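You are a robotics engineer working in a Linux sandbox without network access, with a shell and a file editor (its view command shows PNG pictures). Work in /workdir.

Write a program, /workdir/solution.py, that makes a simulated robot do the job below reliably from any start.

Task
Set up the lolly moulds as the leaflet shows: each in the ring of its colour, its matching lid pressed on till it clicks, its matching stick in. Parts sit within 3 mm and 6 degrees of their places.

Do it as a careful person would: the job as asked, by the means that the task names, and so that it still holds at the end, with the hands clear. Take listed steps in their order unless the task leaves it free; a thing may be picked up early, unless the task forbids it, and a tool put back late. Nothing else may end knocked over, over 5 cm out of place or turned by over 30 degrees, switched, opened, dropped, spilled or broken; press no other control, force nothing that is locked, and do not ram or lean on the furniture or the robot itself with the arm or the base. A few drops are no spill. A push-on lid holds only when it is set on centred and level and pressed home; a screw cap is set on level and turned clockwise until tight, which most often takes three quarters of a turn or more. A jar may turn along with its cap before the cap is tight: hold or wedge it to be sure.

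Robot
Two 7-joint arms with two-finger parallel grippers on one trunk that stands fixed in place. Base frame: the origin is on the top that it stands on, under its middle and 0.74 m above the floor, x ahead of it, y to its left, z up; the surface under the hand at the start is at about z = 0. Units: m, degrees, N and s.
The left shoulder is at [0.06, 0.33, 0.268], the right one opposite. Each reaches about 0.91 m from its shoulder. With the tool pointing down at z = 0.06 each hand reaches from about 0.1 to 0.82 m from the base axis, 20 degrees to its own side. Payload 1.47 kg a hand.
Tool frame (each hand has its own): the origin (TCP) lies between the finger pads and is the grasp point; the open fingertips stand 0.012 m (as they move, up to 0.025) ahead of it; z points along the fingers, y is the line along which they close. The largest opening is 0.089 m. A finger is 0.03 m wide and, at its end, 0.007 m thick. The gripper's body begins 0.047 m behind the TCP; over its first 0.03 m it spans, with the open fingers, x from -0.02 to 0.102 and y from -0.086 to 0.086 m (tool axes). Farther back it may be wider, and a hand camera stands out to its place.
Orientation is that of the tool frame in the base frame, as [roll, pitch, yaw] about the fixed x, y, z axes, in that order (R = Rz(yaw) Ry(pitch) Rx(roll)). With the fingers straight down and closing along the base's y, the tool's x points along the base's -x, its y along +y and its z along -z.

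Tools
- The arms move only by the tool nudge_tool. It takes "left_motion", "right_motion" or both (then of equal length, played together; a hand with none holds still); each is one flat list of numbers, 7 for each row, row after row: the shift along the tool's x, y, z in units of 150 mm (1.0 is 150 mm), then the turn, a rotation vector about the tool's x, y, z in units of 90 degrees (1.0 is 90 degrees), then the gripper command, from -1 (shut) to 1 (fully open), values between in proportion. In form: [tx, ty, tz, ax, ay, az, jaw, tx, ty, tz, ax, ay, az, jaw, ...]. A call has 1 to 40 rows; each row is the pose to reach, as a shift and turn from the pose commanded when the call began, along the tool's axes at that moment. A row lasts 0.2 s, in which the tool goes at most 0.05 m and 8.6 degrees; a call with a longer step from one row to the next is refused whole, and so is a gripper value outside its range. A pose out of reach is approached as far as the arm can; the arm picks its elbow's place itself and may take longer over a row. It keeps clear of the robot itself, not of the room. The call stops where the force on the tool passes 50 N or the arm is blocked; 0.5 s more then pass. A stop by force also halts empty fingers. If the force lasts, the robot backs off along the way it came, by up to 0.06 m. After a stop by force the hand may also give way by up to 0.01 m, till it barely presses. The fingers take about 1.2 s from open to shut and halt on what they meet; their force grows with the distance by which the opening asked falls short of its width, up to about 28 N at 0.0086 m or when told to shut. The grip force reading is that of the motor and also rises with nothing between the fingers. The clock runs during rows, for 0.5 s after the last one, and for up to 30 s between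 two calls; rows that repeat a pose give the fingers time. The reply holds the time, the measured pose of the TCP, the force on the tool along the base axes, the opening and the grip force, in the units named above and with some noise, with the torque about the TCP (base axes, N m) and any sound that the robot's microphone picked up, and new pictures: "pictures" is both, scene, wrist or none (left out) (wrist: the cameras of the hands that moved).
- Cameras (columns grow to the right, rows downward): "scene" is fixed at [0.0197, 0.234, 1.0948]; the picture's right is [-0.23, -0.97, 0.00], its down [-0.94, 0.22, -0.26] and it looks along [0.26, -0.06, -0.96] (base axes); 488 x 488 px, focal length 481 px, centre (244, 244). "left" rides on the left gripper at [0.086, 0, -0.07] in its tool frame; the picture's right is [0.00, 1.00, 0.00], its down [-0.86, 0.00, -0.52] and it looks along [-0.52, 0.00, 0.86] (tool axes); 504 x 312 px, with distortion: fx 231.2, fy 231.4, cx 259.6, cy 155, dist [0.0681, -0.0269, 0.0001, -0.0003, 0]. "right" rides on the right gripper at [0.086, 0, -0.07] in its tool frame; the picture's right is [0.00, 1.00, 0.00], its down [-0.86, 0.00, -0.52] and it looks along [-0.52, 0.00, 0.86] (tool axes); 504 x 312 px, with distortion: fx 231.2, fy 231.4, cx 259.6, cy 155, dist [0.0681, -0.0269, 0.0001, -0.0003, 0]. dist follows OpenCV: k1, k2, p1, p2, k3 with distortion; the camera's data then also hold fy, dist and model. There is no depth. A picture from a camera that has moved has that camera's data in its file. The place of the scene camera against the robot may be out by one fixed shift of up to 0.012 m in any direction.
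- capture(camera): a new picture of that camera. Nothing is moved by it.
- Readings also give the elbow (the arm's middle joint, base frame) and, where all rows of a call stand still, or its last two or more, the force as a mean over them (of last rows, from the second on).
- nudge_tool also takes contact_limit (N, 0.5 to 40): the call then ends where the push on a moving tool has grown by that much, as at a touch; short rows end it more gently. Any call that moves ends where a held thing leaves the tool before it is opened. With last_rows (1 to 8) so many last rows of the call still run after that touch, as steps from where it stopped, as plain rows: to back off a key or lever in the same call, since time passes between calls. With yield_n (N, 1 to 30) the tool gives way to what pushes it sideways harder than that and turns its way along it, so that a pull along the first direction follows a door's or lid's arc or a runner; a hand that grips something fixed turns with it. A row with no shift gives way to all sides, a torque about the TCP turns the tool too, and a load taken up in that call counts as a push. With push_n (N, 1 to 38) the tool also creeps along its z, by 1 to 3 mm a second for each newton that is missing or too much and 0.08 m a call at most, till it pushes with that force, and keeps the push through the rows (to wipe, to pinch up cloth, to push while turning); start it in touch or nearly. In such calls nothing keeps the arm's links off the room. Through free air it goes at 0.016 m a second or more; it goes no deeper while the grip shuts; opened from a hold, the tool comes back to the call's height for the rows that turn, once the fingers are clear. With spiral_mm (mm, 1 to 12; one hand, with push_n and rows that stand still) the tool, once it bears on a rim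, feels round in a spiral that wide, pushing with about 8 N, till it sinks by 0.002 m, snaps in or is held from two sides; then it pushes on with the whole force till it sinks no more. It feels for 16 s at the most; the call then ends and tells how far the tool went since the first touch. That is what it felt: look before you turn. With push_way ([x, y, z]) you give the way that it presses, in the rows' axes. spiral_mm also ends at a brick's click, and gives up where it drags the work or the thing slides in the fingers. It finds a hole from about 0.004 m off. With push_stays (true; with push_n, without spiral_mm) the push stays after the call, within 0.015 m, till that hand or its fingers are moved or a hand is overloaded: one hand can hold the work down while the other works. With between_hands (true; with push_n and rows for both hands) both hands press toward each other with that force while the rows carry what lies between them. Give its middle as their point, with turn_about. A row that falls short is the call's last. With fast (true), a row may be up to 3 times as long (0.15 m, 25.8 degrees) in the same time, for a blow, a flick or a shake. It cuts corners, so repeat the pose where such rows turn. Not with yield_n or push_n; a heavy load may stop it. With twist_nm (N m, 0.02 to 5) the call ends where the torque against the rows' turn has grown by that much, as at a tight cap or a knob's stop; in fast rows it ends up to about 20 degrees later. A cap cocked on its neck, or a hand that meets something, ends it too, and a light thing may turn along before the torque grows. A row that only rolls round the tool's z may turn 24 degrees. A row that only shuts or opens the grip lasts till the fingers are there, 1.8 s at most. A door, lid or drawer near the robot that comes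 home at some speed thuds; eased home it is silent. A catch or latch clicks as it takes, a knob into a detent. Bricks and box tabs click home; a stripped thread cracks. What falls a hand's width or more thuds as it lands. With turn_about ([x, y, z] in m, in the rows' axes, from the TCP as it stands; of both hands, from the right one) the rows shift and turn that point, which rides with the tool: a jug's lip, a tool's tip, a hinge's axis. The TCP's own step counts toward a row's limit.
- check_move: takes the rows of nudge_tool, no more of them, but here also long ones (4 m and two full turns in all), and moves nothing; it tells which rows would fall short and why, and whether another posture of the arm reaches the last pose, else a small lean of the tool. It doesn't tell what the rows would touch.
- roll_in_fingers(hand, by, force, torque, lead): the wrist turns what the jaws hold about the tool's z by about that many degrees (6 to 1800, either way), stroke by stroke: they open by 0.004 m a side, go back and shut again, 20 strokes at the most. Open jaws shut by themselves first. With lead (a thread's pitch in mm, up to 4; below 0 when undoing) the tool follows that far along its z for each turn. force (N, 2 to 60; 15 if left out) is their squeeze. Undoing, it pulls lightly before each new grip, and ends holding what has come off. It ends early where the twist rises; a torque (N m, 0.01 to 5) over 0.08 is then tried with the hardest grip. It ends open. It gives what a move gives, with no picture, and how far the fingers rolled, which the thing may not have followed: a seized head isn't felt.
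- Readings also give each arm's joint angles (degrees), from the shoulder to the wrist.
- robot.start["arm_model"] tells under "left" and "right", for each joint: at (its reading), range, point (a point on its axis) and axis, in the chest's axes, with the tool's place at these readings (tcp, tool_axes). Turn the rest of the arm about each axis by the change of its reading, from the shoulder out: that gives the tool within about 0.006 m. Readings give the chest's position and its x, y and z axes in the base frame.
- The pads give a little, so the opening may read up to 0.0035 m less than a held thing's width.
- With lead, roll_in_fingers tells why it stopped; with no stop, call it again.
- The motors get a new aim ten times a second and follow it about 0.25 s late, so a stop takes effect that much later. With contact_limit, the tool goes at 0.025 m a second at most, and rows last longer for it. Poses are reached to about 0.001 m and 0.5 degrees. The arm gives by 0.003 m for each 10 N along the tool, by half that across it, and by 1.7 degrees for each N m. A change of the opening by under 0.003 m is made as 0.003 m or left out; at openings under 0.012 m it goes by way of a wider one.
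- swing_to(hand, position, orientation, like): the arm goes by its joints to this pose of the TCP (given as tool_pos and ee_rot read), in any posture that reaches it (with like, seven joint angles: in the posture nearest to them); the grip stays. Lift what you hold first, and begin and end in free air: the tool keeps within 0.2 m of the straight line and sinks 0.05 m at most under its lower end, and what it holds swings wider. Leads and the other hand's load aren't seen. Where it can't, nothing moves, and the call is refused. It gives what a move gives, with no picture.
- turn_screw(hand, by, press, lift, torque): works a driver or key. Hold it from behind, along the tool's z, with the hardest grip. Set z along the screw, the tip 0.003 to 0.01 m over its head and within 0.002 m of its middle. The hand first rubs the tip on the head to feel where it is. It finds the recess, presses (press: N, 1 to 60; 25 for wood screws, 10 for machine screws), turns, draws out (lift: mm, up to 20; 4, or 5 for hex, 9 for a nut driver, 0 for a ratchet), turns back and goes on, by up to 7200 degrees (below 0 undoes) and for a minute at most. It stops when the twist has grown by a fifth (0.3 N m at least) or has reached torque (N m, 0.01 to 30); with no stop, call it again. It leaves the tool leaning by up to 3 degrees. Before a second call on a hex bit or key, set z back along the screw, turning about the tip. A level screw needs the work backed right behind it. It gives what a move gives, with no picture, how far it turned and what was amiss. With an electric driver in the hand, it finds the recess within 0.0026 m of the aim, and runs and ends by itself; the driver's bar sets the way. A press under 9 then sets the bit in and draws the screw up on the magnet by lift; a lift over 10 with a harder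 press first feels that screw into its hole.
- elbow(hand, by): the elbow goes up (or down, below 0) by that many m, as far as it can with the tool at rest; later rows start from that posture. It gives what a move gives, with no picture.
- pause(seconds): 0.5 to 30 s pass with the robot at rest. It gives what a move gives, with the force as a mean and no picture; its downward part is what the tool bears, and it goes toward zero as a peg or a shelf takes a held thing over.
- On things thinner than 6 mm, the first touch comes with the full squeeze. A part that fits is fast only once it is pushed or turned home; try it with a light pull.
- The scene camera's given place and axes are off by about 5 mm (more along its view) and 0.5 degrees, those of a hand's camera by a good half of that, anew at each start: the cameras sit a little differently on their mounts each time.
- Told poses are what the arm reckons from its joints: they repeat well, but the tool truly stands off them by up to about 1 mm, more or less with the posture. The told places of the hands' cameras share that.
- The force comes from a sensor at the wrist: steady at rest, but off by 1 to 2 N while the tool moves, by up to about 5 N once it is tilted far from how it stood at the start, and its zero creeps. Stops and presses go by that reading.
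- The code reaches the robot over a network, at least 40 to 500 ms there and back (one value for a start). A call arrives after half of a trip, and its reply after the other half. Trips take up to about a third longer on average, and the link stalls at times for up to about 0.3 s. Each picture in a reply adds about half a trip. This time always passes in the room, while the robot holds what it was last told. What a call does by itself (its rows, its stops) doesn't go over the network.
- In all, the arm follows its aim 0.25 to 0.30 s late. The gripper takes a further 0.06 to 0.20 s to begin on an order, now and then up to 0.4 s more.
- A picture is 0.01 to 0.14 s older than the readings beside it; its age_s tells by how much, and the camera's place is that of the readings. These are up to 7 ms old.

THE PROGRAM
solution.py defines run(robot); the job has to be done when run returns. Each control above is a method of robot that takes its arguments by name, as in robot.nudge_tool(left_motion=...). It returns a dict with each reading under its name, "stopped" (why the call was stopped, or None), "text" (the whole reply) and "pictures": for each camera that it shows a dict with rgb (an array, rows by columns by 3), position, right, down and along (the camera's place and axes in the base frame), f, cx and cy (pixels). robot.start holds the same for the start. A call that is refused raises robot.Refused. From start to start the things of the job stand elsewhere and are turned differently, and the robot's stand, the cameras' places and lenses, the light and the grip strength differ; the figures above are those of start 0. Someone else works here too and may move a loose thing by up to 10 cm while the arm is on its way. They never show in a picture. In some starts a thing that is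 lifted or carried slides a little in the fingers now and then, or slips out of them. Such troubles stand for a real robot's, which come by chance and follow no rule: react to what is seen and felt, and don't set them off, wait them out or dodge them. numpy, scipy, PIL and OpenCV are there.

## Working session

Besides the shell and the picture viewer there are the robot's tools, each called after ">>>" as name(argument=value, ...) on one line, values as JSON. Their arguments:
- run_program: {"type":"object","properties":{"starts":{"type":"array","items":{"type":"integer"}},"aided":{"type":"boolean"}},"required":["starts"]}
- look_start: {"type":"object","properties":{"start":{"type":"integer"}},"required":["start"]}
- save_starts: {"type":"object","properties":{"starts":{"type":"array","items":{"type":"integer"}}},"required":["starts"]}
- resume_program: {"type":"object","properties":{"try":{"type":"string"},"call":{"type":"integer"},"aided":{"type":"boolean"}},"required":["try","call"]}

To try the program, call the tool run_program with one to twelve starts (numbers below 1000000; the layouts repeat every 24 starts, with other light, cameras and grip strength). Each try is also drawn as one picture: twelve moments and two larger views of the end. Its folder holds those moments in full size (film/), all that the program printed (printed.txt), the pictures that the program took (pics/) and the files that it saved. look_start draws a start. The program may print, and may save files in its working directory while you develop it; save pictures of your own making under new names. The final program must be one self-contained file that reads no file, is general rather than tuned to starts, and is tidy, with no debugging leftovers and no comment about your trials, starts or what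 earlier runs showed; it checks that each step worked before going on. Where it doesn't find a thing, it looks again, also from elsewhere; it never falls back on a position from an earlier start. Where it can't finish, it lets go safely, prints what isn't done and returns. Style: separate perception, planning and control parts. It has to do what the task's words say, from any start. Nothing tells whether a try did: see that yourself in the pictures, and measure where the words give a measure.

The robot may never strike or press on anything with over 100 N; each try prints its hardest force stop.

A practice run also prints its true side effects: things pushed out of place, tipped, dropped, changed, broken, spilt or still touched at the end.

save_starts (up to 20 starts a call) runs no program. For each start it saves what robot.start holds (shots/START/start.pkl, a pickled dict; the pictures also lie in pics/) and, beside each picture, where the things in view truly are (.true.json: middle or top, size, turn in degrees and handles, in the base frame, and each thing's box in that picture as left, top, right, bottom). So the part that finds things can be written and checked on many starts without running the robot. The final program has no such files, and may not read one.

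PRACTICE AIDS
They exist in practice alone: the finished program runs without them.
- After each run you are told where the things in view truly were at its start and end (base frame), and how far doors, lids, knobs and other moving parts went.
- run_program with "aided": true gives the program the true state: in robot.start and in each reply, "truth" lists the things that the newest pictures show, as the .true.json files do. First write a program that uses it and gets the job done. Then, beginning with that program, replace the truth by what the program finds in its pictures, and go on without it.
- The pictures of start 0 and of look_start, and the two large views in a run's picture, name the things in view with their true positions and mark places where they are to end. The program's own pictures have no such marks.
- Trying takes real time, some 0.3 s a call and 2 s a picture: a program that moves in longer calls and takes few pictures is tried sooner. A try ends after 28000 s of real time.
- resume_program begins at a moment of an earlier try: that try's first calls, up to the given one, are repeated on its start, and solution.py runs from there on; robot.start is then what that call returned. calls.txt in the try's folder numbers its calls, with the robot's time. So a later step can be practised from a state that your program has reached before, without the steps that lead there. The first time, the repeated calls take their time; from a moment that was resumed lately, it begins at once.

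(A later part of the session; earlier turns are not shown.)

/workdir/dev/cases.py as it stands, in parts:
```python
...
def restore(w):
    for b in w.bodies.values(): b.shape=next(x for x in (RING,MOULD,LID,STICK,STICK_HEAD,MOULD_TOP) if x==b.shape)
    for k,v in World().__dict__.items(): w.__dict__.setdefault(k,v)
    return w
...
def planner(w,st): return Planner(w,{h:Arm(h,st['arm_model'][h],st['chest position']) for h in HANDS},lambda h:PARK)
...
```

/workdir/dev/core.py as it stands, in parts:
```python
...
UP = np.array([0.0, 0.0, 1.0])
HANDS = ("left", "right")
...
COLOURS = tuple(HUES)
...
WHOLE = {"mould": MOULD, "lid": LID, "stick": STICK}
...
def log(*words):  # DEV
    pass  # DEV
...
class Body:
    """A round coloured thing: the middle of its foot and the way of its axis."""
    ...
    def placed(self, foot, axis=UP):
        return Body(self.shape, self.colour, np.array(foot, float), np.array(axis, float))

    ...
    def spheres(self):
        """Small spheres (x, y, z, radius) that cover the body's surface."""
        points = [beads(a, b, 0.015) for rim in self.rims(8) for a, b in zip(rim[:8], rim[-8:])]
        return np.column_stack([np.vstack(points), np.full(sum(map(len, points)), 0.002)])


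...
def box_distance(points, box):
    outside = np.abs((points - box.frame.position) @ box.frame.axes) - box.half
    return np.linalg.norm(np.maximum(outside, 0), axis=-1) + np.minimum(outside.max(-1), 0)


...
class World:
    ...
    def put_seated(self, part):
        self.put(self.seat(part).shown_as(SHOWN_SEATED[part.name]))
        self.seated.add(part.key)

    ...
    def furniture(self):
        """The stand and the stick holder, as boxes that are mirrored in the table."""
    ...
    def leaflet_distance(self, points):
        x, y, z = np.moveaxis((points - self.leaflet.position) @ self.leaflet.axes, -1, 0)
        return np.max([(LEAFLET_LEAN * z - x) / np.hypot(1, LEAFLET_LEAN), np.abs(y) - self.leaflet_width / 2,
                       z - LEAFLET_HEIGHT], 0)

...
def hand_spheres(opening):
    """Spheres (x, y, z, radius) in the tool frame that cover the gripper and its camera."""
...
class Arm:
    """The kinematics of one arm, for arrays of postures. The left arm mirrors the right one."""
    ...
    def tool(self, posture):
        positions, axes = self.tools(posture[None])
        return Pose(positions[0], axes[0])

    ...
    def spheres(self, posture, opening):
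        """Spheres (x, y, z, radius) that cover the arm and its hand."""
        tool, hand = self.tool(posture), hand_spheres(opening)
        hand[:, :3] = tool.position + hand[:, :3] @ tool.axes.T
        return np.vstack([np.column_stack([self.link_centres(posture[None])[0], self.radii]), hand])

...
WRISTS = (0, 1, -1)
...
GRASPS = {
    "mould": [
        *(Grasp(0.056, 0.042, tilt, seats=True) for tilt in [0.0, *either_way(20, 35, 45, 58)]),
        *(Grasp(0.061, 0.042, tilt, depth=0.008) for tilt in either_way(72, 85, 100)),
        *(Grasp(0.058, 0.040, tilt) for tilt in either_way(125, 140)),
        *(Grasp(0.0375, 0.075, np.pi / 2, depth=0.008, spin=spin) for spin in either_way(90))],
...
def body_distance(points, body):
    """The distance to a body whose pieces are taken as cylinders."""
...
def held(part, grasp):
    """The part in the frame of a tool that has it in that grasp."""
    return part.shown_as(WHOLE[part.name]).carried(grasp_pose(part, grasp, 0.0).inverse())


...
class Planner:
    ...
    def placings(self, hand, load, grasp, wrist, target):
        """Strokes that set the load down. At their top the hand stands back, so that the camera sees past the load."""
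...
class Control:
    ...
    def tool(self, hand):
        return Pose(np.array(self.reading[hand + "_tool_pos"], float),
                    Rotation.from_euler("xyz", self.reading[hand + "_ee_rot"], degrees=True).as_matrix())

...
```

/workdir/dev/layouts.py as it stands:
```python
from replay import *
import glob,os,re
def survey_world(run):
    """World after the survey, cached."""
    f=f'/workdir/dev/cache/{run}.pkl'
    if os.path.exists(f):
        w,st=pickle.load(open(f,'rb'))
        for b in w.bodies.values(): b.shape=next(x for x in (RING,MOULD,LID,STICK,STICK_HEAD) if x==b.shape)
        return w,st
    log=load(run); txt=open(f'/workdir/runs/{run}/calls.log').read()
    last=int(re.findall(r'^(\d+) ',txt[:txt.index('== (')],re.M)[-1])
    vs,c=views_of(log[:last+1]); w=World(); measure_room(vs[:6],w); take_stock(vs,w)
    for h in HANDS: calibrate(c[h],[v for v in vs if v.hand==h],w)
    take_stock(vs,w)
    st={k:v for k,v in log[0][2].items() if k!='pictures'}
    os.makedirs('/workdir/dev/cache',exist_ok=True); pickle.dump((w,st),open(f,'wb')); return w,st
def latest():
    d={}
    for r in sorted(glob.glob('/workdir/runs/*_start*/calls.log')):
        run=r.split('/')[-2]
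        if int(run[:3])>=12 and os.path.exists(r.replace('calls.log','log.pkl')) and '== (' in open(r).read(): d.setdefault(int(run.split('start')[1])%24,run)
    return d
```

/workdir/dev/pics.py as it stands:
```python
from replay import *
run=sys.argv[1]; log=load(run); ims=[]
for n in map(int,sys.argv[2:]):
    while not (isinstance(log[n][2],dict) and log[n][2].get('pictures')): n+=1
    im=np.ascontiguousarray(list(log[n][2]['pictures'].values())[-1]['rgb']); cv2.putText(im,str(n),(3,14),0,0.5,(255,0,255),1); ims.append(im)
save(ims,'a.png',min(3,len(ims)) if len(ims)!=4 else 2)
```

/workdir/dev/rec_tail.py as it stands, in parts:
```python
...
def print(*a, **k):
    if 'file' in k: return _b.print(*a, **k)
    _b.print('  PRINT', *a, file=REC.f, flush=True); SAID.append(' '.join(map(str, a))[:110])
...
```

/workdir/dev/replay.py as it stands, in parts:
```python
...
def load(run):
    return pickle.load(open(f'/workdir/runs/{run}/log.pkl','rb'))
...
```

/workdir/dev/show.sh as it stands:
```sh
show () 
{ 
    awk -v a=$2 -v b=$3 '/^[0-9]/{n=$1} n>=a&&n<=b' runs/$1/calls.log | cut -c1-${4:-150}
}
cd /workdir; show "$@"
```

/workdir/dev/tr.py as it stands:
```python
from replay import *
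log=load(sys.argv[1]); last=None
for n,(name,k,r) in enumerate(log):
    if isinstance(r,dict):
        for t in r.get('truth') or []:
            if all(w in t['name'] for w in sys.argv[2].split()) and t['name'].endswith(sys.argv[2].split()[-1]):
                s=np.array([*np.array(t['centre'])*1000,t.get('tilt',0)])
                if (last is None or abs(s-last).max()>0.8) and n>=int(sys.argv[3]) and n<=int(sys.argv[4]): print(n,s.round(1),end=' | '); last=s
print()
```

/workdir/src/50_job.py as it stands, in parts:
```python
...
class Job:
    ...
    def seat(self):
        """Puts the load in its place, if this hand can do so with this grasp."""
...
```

View /workdir/dev/a.png

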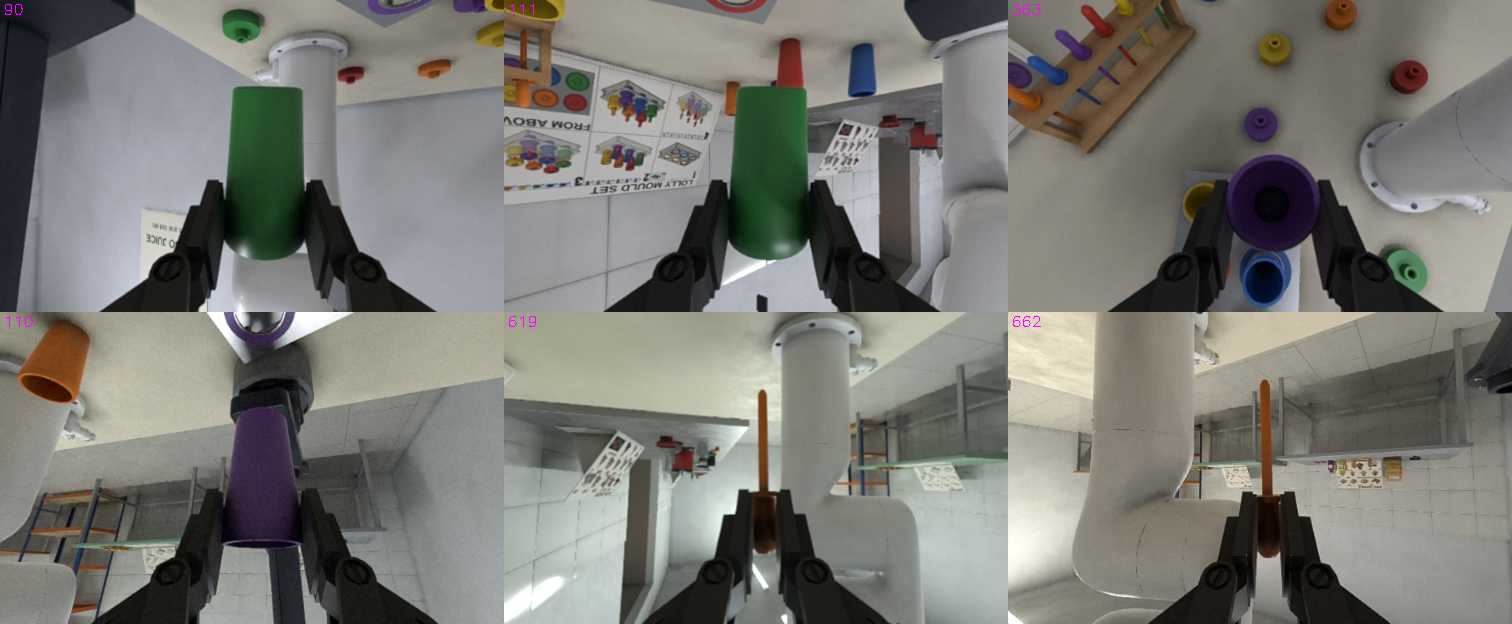

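```bash
cd /workdir && dev/show.sh 024_start45 707 718 215| grep -v " err\|anyhow\|NOTE\|PRINT\|captu\|pause"; cd dev; python3 tr.py 024_start45 "purple mould" 560 720;  python3 tr.py 024_start45 "orange stick" 560 720 | cut -c1-200; cd ..; dev/show.sh 024_start45 589 592 120 | grep -v "captu"; dev/show.sh 024_start38 783 786 120| grep -v "captu"; dev/show.sh 024_start37 536 539 120| grep -v "captu"; grep "stand search" runs/024_start45/calls.log
```

```text
707 1141.8 cpu0.0 swing left {} [0.4127, 0.1784, 0.106] 0.0276 [-0.5, -1.1, -1.3]   
708 1143.5 cpu0.0 swing left {} [0.3206, 0.0564, 0.171] 0.0276 [-0.6, -1.1, -1.8]   
      stroke left 4.76 [ -72.   63.   86.  146.    9.   46. -105.]
709 1144.8 cpu0.0 nudge left {'left_motion': 1} [0.3206, 0.0563, 0.1709] 0.0308 [-0.7, -1.1, -1.9]   
      sight ('stick', 'orange') [-1.4 -1.8  0. ] 0.96 69 [233.7 -94.6  10.1]
711 1146.6 cpu0.0 nudge left {'left_motion': 6} [0.3183, 0.0554, 0.0635] 0.0308 [-1.5, -1.4, -0.6] stopped in row 5 (left hand): the force on the tool passed its limit at 90 N (the readings are from after the stop) 
713 1149.6 cpu0.0 nudge left {'left_motion': 4} [0.3185, 0.0547, 0.1706] 0.0308 [-0.6, -1.0, -1.7]  {'stops so far': '1, the hardest at 90 N'} 
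      == ('stick', 'orange') [234. -95.  10.] Plan(cost=np.float64(7.199077614859162), hand='left', grasp=Grasp(tip=0.08, width=0.013, tilt=np.float64(-0.7853981633974483), aside=0.007, depth=0.0, seats=True, spin=0
      special ('stick', 'orange') [ 0.234 -0.095  0.01 ] left 0 -45 True
714 1152.8 cpu2.0 swing left {} [0.3061, 0.0319, 0.1776] 0.0308 [-0.5, -0.9, -1.2]  {'stops so far': '1, the hardest at 90 N'}  LIKE-OFF [-75.  42. 106. 149.   8.  40. -91.] [-73.9, 43.5, 105.2, 148.9, 5.1, 40.0, -8
      stroke left 3.03 [-75.  42. 106. 149.   8.  40. -91.]
      sight ('stick', 'orange') [0.6 0.8 0. ] 1.0 82 [234.3 -93.8  10.1]
716 1154.8 cpu0.0 nudge left {'left_motion': 5} [0.3009, 0.0055, 0.0703] 0.0308 [-0.2, -0.6, -1.1] stopped in row 5 (left hand): the force on the tool passed its limit at 57 N (the readings are from after the stop) 
718 1157.8 cpu0.0 nudge left {'left_motion': 4} [0.307, 0.0339, 0.1783] 0.0308 [-0.8, -1.2, -1.7]  {'stops so far': '2, the hardest at 90 N'} 
560 [277.  83.  44.   0.] | 711 [275.  83.  45.   4.] | 712 [276.  83.  44.   4.] | 713 [278.  83.  44.   0.] | 716 [277.  81.  46.  21.] | 718 [276.  83.  46.  14.] | 
560 [400. -21.  64.   0.] | 566 [399. -21.  64.   0.] | 567 [399. -20. 194.   0.] | 568 [389. -14. 200.   0.] | 569 [383. -16. 129.   7.] | 570 [262.   6.  10.  91.] | 571 [251.   9.  10.  90.] | 612 
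      sight ('stick', 'orange') [ 0.2 -0.5  0. ] 0.83 41 [262.5  56.8   9.9]
590 949.1 cpu0.0 nudge left {'left_motion': 7} [0.2312, -0.0708, 0.0284] 0.0312 [-1.0, -4.2, 5.9]   
      glide err [-0.3 -2.2  1.7] [-0.5  0.   0.1]
592 950.5 cpu0.0 nudge left {'left_motion': 9, 'contact_limit': 4.0} [0.2326, -0.0648, 0.0284] 0.0308 [1.0, 0.8, 3.8] st
      feel err [ -5.8 -24.4   1.7] [-0.2  0.   0.2]
  PRINT orange stick: the fingers did not close on it
783 1493.0 cpu0.0 nudge right {'right_motion': 5} [0.3668, -0.1755, 0.0513] 0.0317 [-0.3, 0.0, 12.6]   
      glide err [2.  3.2 4.7] [ 1.4 -1.1  0.5]
784 1494.1 cpu0.0 nudge right {'right_motion': 1} [0.3667, -0.176, 0.051] 0.032 [-3.3, -2.0, 27.4]   
      glide err [1.9 2.7 4.4] [ 1.3 -0.8  0.3]
786 1495.7 cpu0.0 nudge right {'right_motion': 8, 'contact_limit': 4.0} [0.3676, -0.1759, 0.0507] 0.0308 [0.2, -1.2, 1.4
      feel err [-6.7 13.1 24.1] [ 1.8 -1.1  0.5]
  PRINT yellow stick: the fingers did not close on it
      sight ('stick', 'orange') [-0.   0.1  0. ] 1.0 90 [ 184.6 -281.7   10.1]
537 932.5 cpu0.0 nudge right {'right_motion': 5} [0.2876, -0.2805, 0.0549] 0.0309 [0.0, -0.3, 1.0]   
      glide err [0.1 0.4 0.2] [ 0.1 -0.   0.1]
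      sight ('stick', 'orange') [0.4 0.3 0. ] 0.99 171 [ 185.1 -281.4   10.1]
539 934.7 cpu0.0 nudge right {'right_motion': 7, 'contact_limit': 4.0} [0.2804, -0.2802, 0.0443] 0.0309 [0.3, -0.7, 0.4]
      feel err [6.6 0.5 9.6] [ 0.1 -0.2  0.1]
  PRINT orange stick: the fingers did not close on it
      stand search [  64.  112.    0.    0.    0. -209.] 0.0 352
      stand search [   0.   -8.    0.    0.    0. -209.] 1.0 31
      stand search [-32.  24.   0.   0.   0. 524.] 0.74 54
      stand search [ -72.   48.    0.    0.    0. -105.] 0.0 220
      stand search [  32.  120.    0.    0.    0. -105.] 0.0 278
      stand search [ -88.   48.    0.    0.    0. -628.] 0.0 365
```

```bash
cd /workdir/dev && cat > near.py <<'E'
from cases import *
for run,n in zip(sys.argv[1::2],map(int,sys.argv[2::2])):
    w,st=survey_world(run); w=restore(w); log=load(run); r=log[n][2]; hand='left' if 'left_motion' in log[n][1] or log[n][1].get('hand')=='left' else 'right'
    arm=Arm(hand,st['arm_model'][hand],st['chest position']); q=np.radians(r[hand+'_joint angles']); S=arm.spheres(q,r[hand+'_gripper_width']); H=hand_spheres(r[hand+'_gripper_width']); nl=len(S)-len(H)
    D={'table':S[:,2],'leaflet':w.leaflet_distance(S[:,:3])}
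    for k,b in zip(('stand','rail','base'),w.furniture()): D[k]=box_distance(S[:,:3],b)
    for t in r['truth']:
        nm=t['name'].split()
        if nm[-1] in WHOLE and t.get('tilt',0)<10: b=Body(WHOLE[nm[-1]],nm[0],np.zeros(3)); D[t['name']]=body_distance(S[:,:3],b.placed(np.array(t['centre'])-b.height/2*UP))
    print(run,n,hand,np.degrees(q).round(),'x_tool',arm.tool(q).axes[:,0].round(2),r[hand+'_ft_force'],r[hand+'_moment'])
    for k,d in sorted(D.items(),key=lambda kv:(kv[1]-S[:,3]).min())[:3]:
        i=(d-S[:,3]).argmin(); print('   ',k,round((d-S[:,3]).min()*1000),('link',int(arm.links[i])) if i<nl else (H[i-nl]*1000).round(),(S[i,:3]*1000).round())
E
python3 near.py 024_start45 590 024_start38 784 024_start38 807 024_start37 539 024_start45 102 024_start32 730; python3 pics.py 024_start45 591 ; cp a.png m0.png; python3 pics.py 024_start38 785; cp a.png m1.png;  python3 pics.py 024_start37 538;  python3 -c "
import cv2,numpy as np; cv2.imwrite('a.png',np.hstack([cv2.imread(f) for f in ('m0.png','m1.png','a.png')]))"
```

```text
024_start45 590 left [ 73.  34.   2. 105. -18.  73. -18.] x_tool [-0.2  -0.8  -0.57] [-1.0, -4.2, 5.9] [-0.01, 0.18, 0.14]
    table -54 ('link', 0) [ 60. 330.  18.]
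    stand 60 [-11.  20.  21.   4.] [218. -46.  18.]
    blue lolly mould 82 [-11.  20.  21.   4.] [218. -46.  18.]
024_start38 784 right [ -7.   1.  49. 153. -60.  42. -38.] x_tool [-0.55  0.61 -0.57] [-3.3, -2.0, 27.4] [1.63, -0.64, 0.22]
    table -54 ('link', 0) [  60. -330.   18.]
    rail -3 [  7.  43. -37.  12.] [ 379. -128.   78.]
    green lolly stick 11 [  0.  41. -62.  18.] [ 372. -123.  103.]
024_start38 807 left [  79.   36.  -24.  124.  -20.  -13. -142.] x_tool [-0.55  0.6  -0.58] [-0.6, -2.2, 1.0] [0.24, -0.06, 0.13]
    table -54 ('link', 0) [ 60. 330.  18.]
    rail -2 [  0.  41. -62.  18.] [ 381. -135.   81.]
    green lolly stick 20 [  0.  40. -90.  22.] [ 369. -123.  104.]
024_start37 539 right [ -73.   25.   79.  147.  -19.   66. -154.] x_tool [-0.82 -0.01  0.57] [0.3, -0.7, 0.4] [0.1, 0.0, -0.09]
    table -54 ('link', 0) [  60. -330.   18.]
    rail 17 [  0. -18. -77.  30.] [ 325. -298.  108.]
    base 57 [ -7. -26. -20.  12.] [ 298. -307.   57.]
024_start45 102 right [ 83.  49. -28.  99.  -0. 100. 156.] x_tool [-0.11 -0.39  0.91] [-0.1, -0.4, 2.1] [0.27, -0.02, -0.01]
    table -54 ('link', 0) [  60. -330.   18.]
    stand 15 [   0.   14. -110.   39.] [296.  19.  88.]
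    rail 19 [  0. -40. -90.  22.] [343. -13.  80.]
024_start32 730 left [ 61.  50.   1.  78. -44.  75. 130.] x_tool [0.48 0.54 0.69] [2.8, -3.5, 17.5] [-1.1, 1.34, 0.35]
    table -54 ('link', 0) [ 60. 330.  18.]
    rail 21 [   0.  -14. -110.   39.] [ 408. -163.  137.]
    leaflet 63 [11. 20. 21.  4.] [ 499. -114.   50.]
```

View /workdir/dev/a.png

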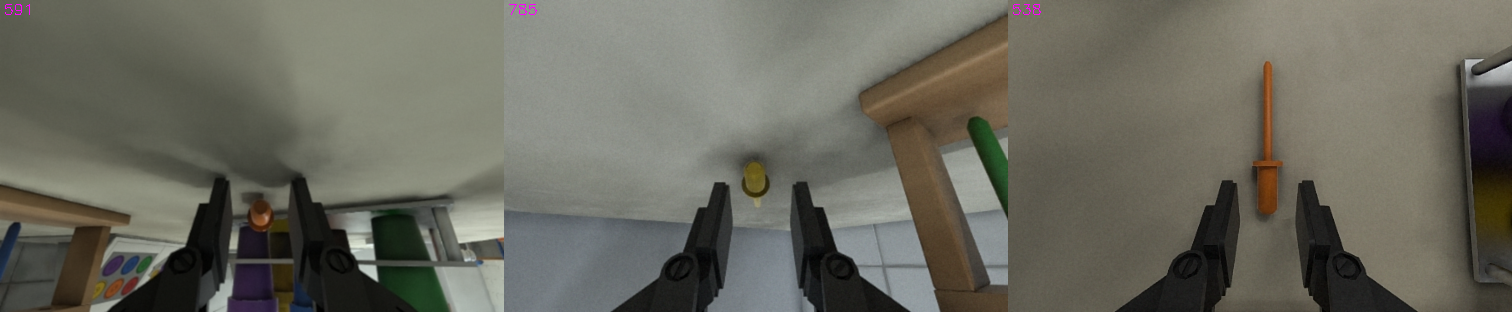

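```bash
cd /workdir && grep -n "'lid', 'red'\|room" runs/024_start29/calls.log | grep -v "placed\|load\|base" | cut -c1-90 | head -8; grep -h "== ('lid', 'red'\|room" runs/01[78]_start5/calls.log | cut -c1-200; grep -A400 "green stick: TESTDROP" runs/024_start40/calls.log | grep "green" | head -8 | cut -c1-100; cd dev; python3 tr.py 024_start40 "green stick" 400 900; python3 cases.py 18; n=$(awk '/^[0-9]/{n=$1} /green stick: TESTDROP/{print n; exit}' ../runs/024_start40/calls.log); echo $n
```

```text
16:      room -0.52 0.765 [0.466 0.38  0.   ] -6 0.68 0.51
17:      found ('lid', 'red') [130. -57.  -0.] 6
778:      == ('lid', 'red') [134. -57.  -0.] None
852:      == ('lid', 'red') [134. -57.  -0.] None
854:      == ('lid', 'red') [134. -57.  -0.] None
856:      == ('lid', 'red') [134. -57.  -0.] None
1229:      == ('lid', 'red') [134. -57.  -0.] Plan(cost=np.float64(18.223316404501897), ha
1230:      special ('lid', 'red') [ 0.134 -0.057 -0.   ] left 1 0 True
      room -0.505 [0.463 0.36  0.   ] -6 0.71 0.49
      == ('lid', 'red') [134. -56.   0.] Plan(cost=np.float64(7.920512430917369), hand='left', grasp=Grasp(tip=np.float64(0.0147), width=0.016, tilt=0.0, aside=0.008, depth=0.0, seats=True), wrist=1)
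      room -0.505 [0.463 0.36  0.   ] -6 0.71 0.49
      == ('lid', 'red') [134. -56.   0.] Plan(cost=np.float64(7.509270735251502), hand='left', grasp=Grasp(tip=0.0147, width=0.016, tilt=0.0, aside=0.008, depth=0.0, seats=True, spin=0.0), wrist=1)
  PRINT green stick: TESTDROP [ 0.388 -0.32   0.248]
      placed ('stick', 'green') [0. 0. 0.] 0.0 39
      placed ('stick', 'green') [0. 0. 0.] 0.0 55
      placed ('stick', 'green') [0. 0. 0.] 0.0 55
      placed ('stick', 'green') [0. 0. 0.] 0.0 94
      anyhow ('stick', 'green') 0.17 [ 477. -304.  123.] 130 0.3 0.03 487
      anyhow ('stick', 'green') 0.17 [ 542. -265.   10.] 91 0.57 0.37 257
      anyhow ('stick', 'green') 0.32 [ 457. -319.  101.] 67 0.29 0.04 659
400 [ 406. -460.   64.    0.] | 435 [ 407. -460.   64.    0.] | 436 [ 406. -459.  194.    0.] | 437 [ 388. -319.  200.    0.] | 438 [ 523. -273.   17.   76.] | 439 [ 542. -263.   11.   93.] | 440 [ 541. -263.   10.   90.] | 638 [ 542. -260.   10.   90.] | 
439
```

View /workdir/dev/a.png

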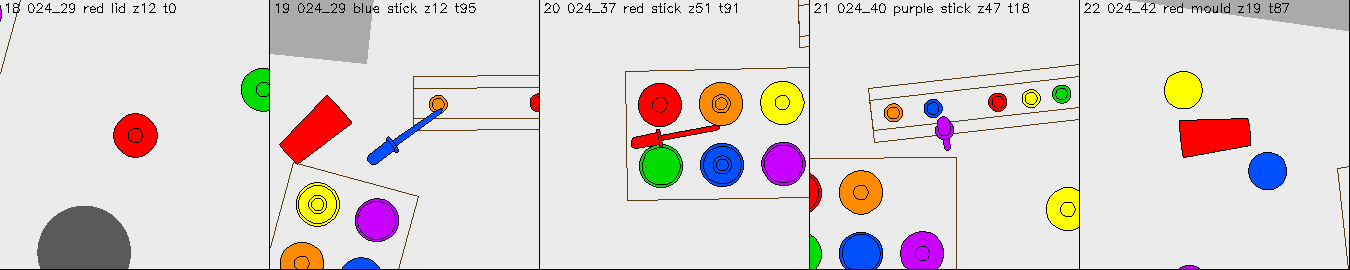

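```bash
cd /workdir/dev && cat > t_seats.py <<'E'
from cases import *
from multiprocessing import Pool
L=latest()
def f(i):
    w,st=survey_world(L[i]); w=restore(w); w.far_wall=.72; w.side_wall=w.__dict__.get('wall',w.side_wall); P=planner(w,st); out=[]
    for name in WHOLE:
        parts=[w.bodies[name,c] for c in COLOURS if (name,c) in w.bodies]
        for p in parts: w.put_seated(p)
        for p in parts:
            res={}
            for g in GRASPS[name]:
                if not (g.seats or name=='lid' and g.width==0.016): continue
                best=min([(round(s[0].cost,1),h[0]+str(wr)) for h in HANDS for wr in WRISTS if (s:=P.placings(h,held(p,g),g,wr,w.seat(p)))],default=None)
                if best: res[round(np.degrees(g.tilt))]=best
                if g.tilt==0 and best and best[0]<4: break
            else: out.append(f"{i} {p.colour} {name} {w.seat(p).foot[:2].round(3)} "+' '.join(f'{t}:{c:.1f}{h}' for t,(c,h) in res.items()))
    return out
with Pool(2) as p: print('\n'.join(sum(p.map(f,eval(sys.argv[1]),1),[])))
E
OMP_NUM_THREADS=1 python3 t_seats.py 'range(24)'
```

```text
0 green mould [0.226 0.259] 0:4.2l1 20:1.7r0 -20:1.6r0 35:2.6r0 -35:2.3l0 45:2.6r0 -45:2.3l0 58:4.5l0 -58:4.3l0
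5 red mould [0.152 0.217] 0:6.9l1 20:4.0l0 -20:3.5l0 35:2.9l0 -35:3.0l0 45:2.8r0 -45:2.5l0
5 green mould [0.134 0.151] 0:4.3l1 20:2.5l0 -20:2.0l0 35:2.5l0 -35:2.5l0 45:2.6l0 -45:2.4l0 58:3.2l0 -58:2.9l0
5 red lid [0.152 0.217] 0:14.1l1 12:4.4l1 -12:4.6l0 22:2.4l0 -22:2.2l0 35:1.5l0 -35:1.5l0 45:1.3r0 -45:1.3l0
5 red stick [0.152 0.217] 0:12.9l1 20:1.9l0 -20:2.1l0 35:1.2l0 -35:1.1l0 45:1.6l0 -45:1.5l0 55:2.0r0 -55:2.8l0 65:3.6l0 -65:8.3l0
7 green mould [0.225 0.258] 0:4.2l1 20:1.7r0 -20:1.6r0 35:2.6r0 -35:2.3l0 45:2.6r0 -45:2.3l0 58:4.6l0 -58:4.4l0
10 green mould [0.198 0.233] 0:4.8l1 20:2.2r0 -20:1.9r0 35:2.4r0 -35:2.5r0 45:2.6r0 -45:2.3l0
14 green mould [0.233 0.258] 0:4.3l1 20:1.8r0 -20:1.7r0 35:2.6r0 -35:2.1l0 45:2.6r0 -45:2.3l0 58:3.9l0 -58:3.7l0
16 purple mould [ 0.231 -0.301] 0:4.2r1 20:2.5l0 -20:2.4l0 35:2.7l0 -35:2.8r0 45:2.8l-1 -45:3.7r0 58:3.1r0 -58:2.7r0
17 orange mould [0.125 0.13 ] 0:4.1l0 20:2.6r0 -20:2.9r0 35:2.9l0 -35:2.6l0 45:3.0r0 -45:2.6l0 58:4.4l1 -58:4.4l0
17 yellow mould [0.14  0.197] 0:5.7l1 20:3.7l0 -20:3.6l0 35:2.7l0 -35:2.5l0 45:2.9l0 -45:2.5l0
17 yellow lid [0.14  0.197] 0:4.7l1 12:3.0l0 -12:3.0l0 22:2.0l0 -22:1.5l0 35:1.5l0 -35:1.3l0 45:1.3r0 -45:1.3l0
17 yellow stick [0.14  0.197] 0:4.4l1 20:1.7l0 -20:1.5l0 35:1.1l0 -35:0.8l0 45:1.5l0 -45:1.4l0 55:1.7r0 -55:2.7l0 65:5.2l0 -65:8.9l0
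```

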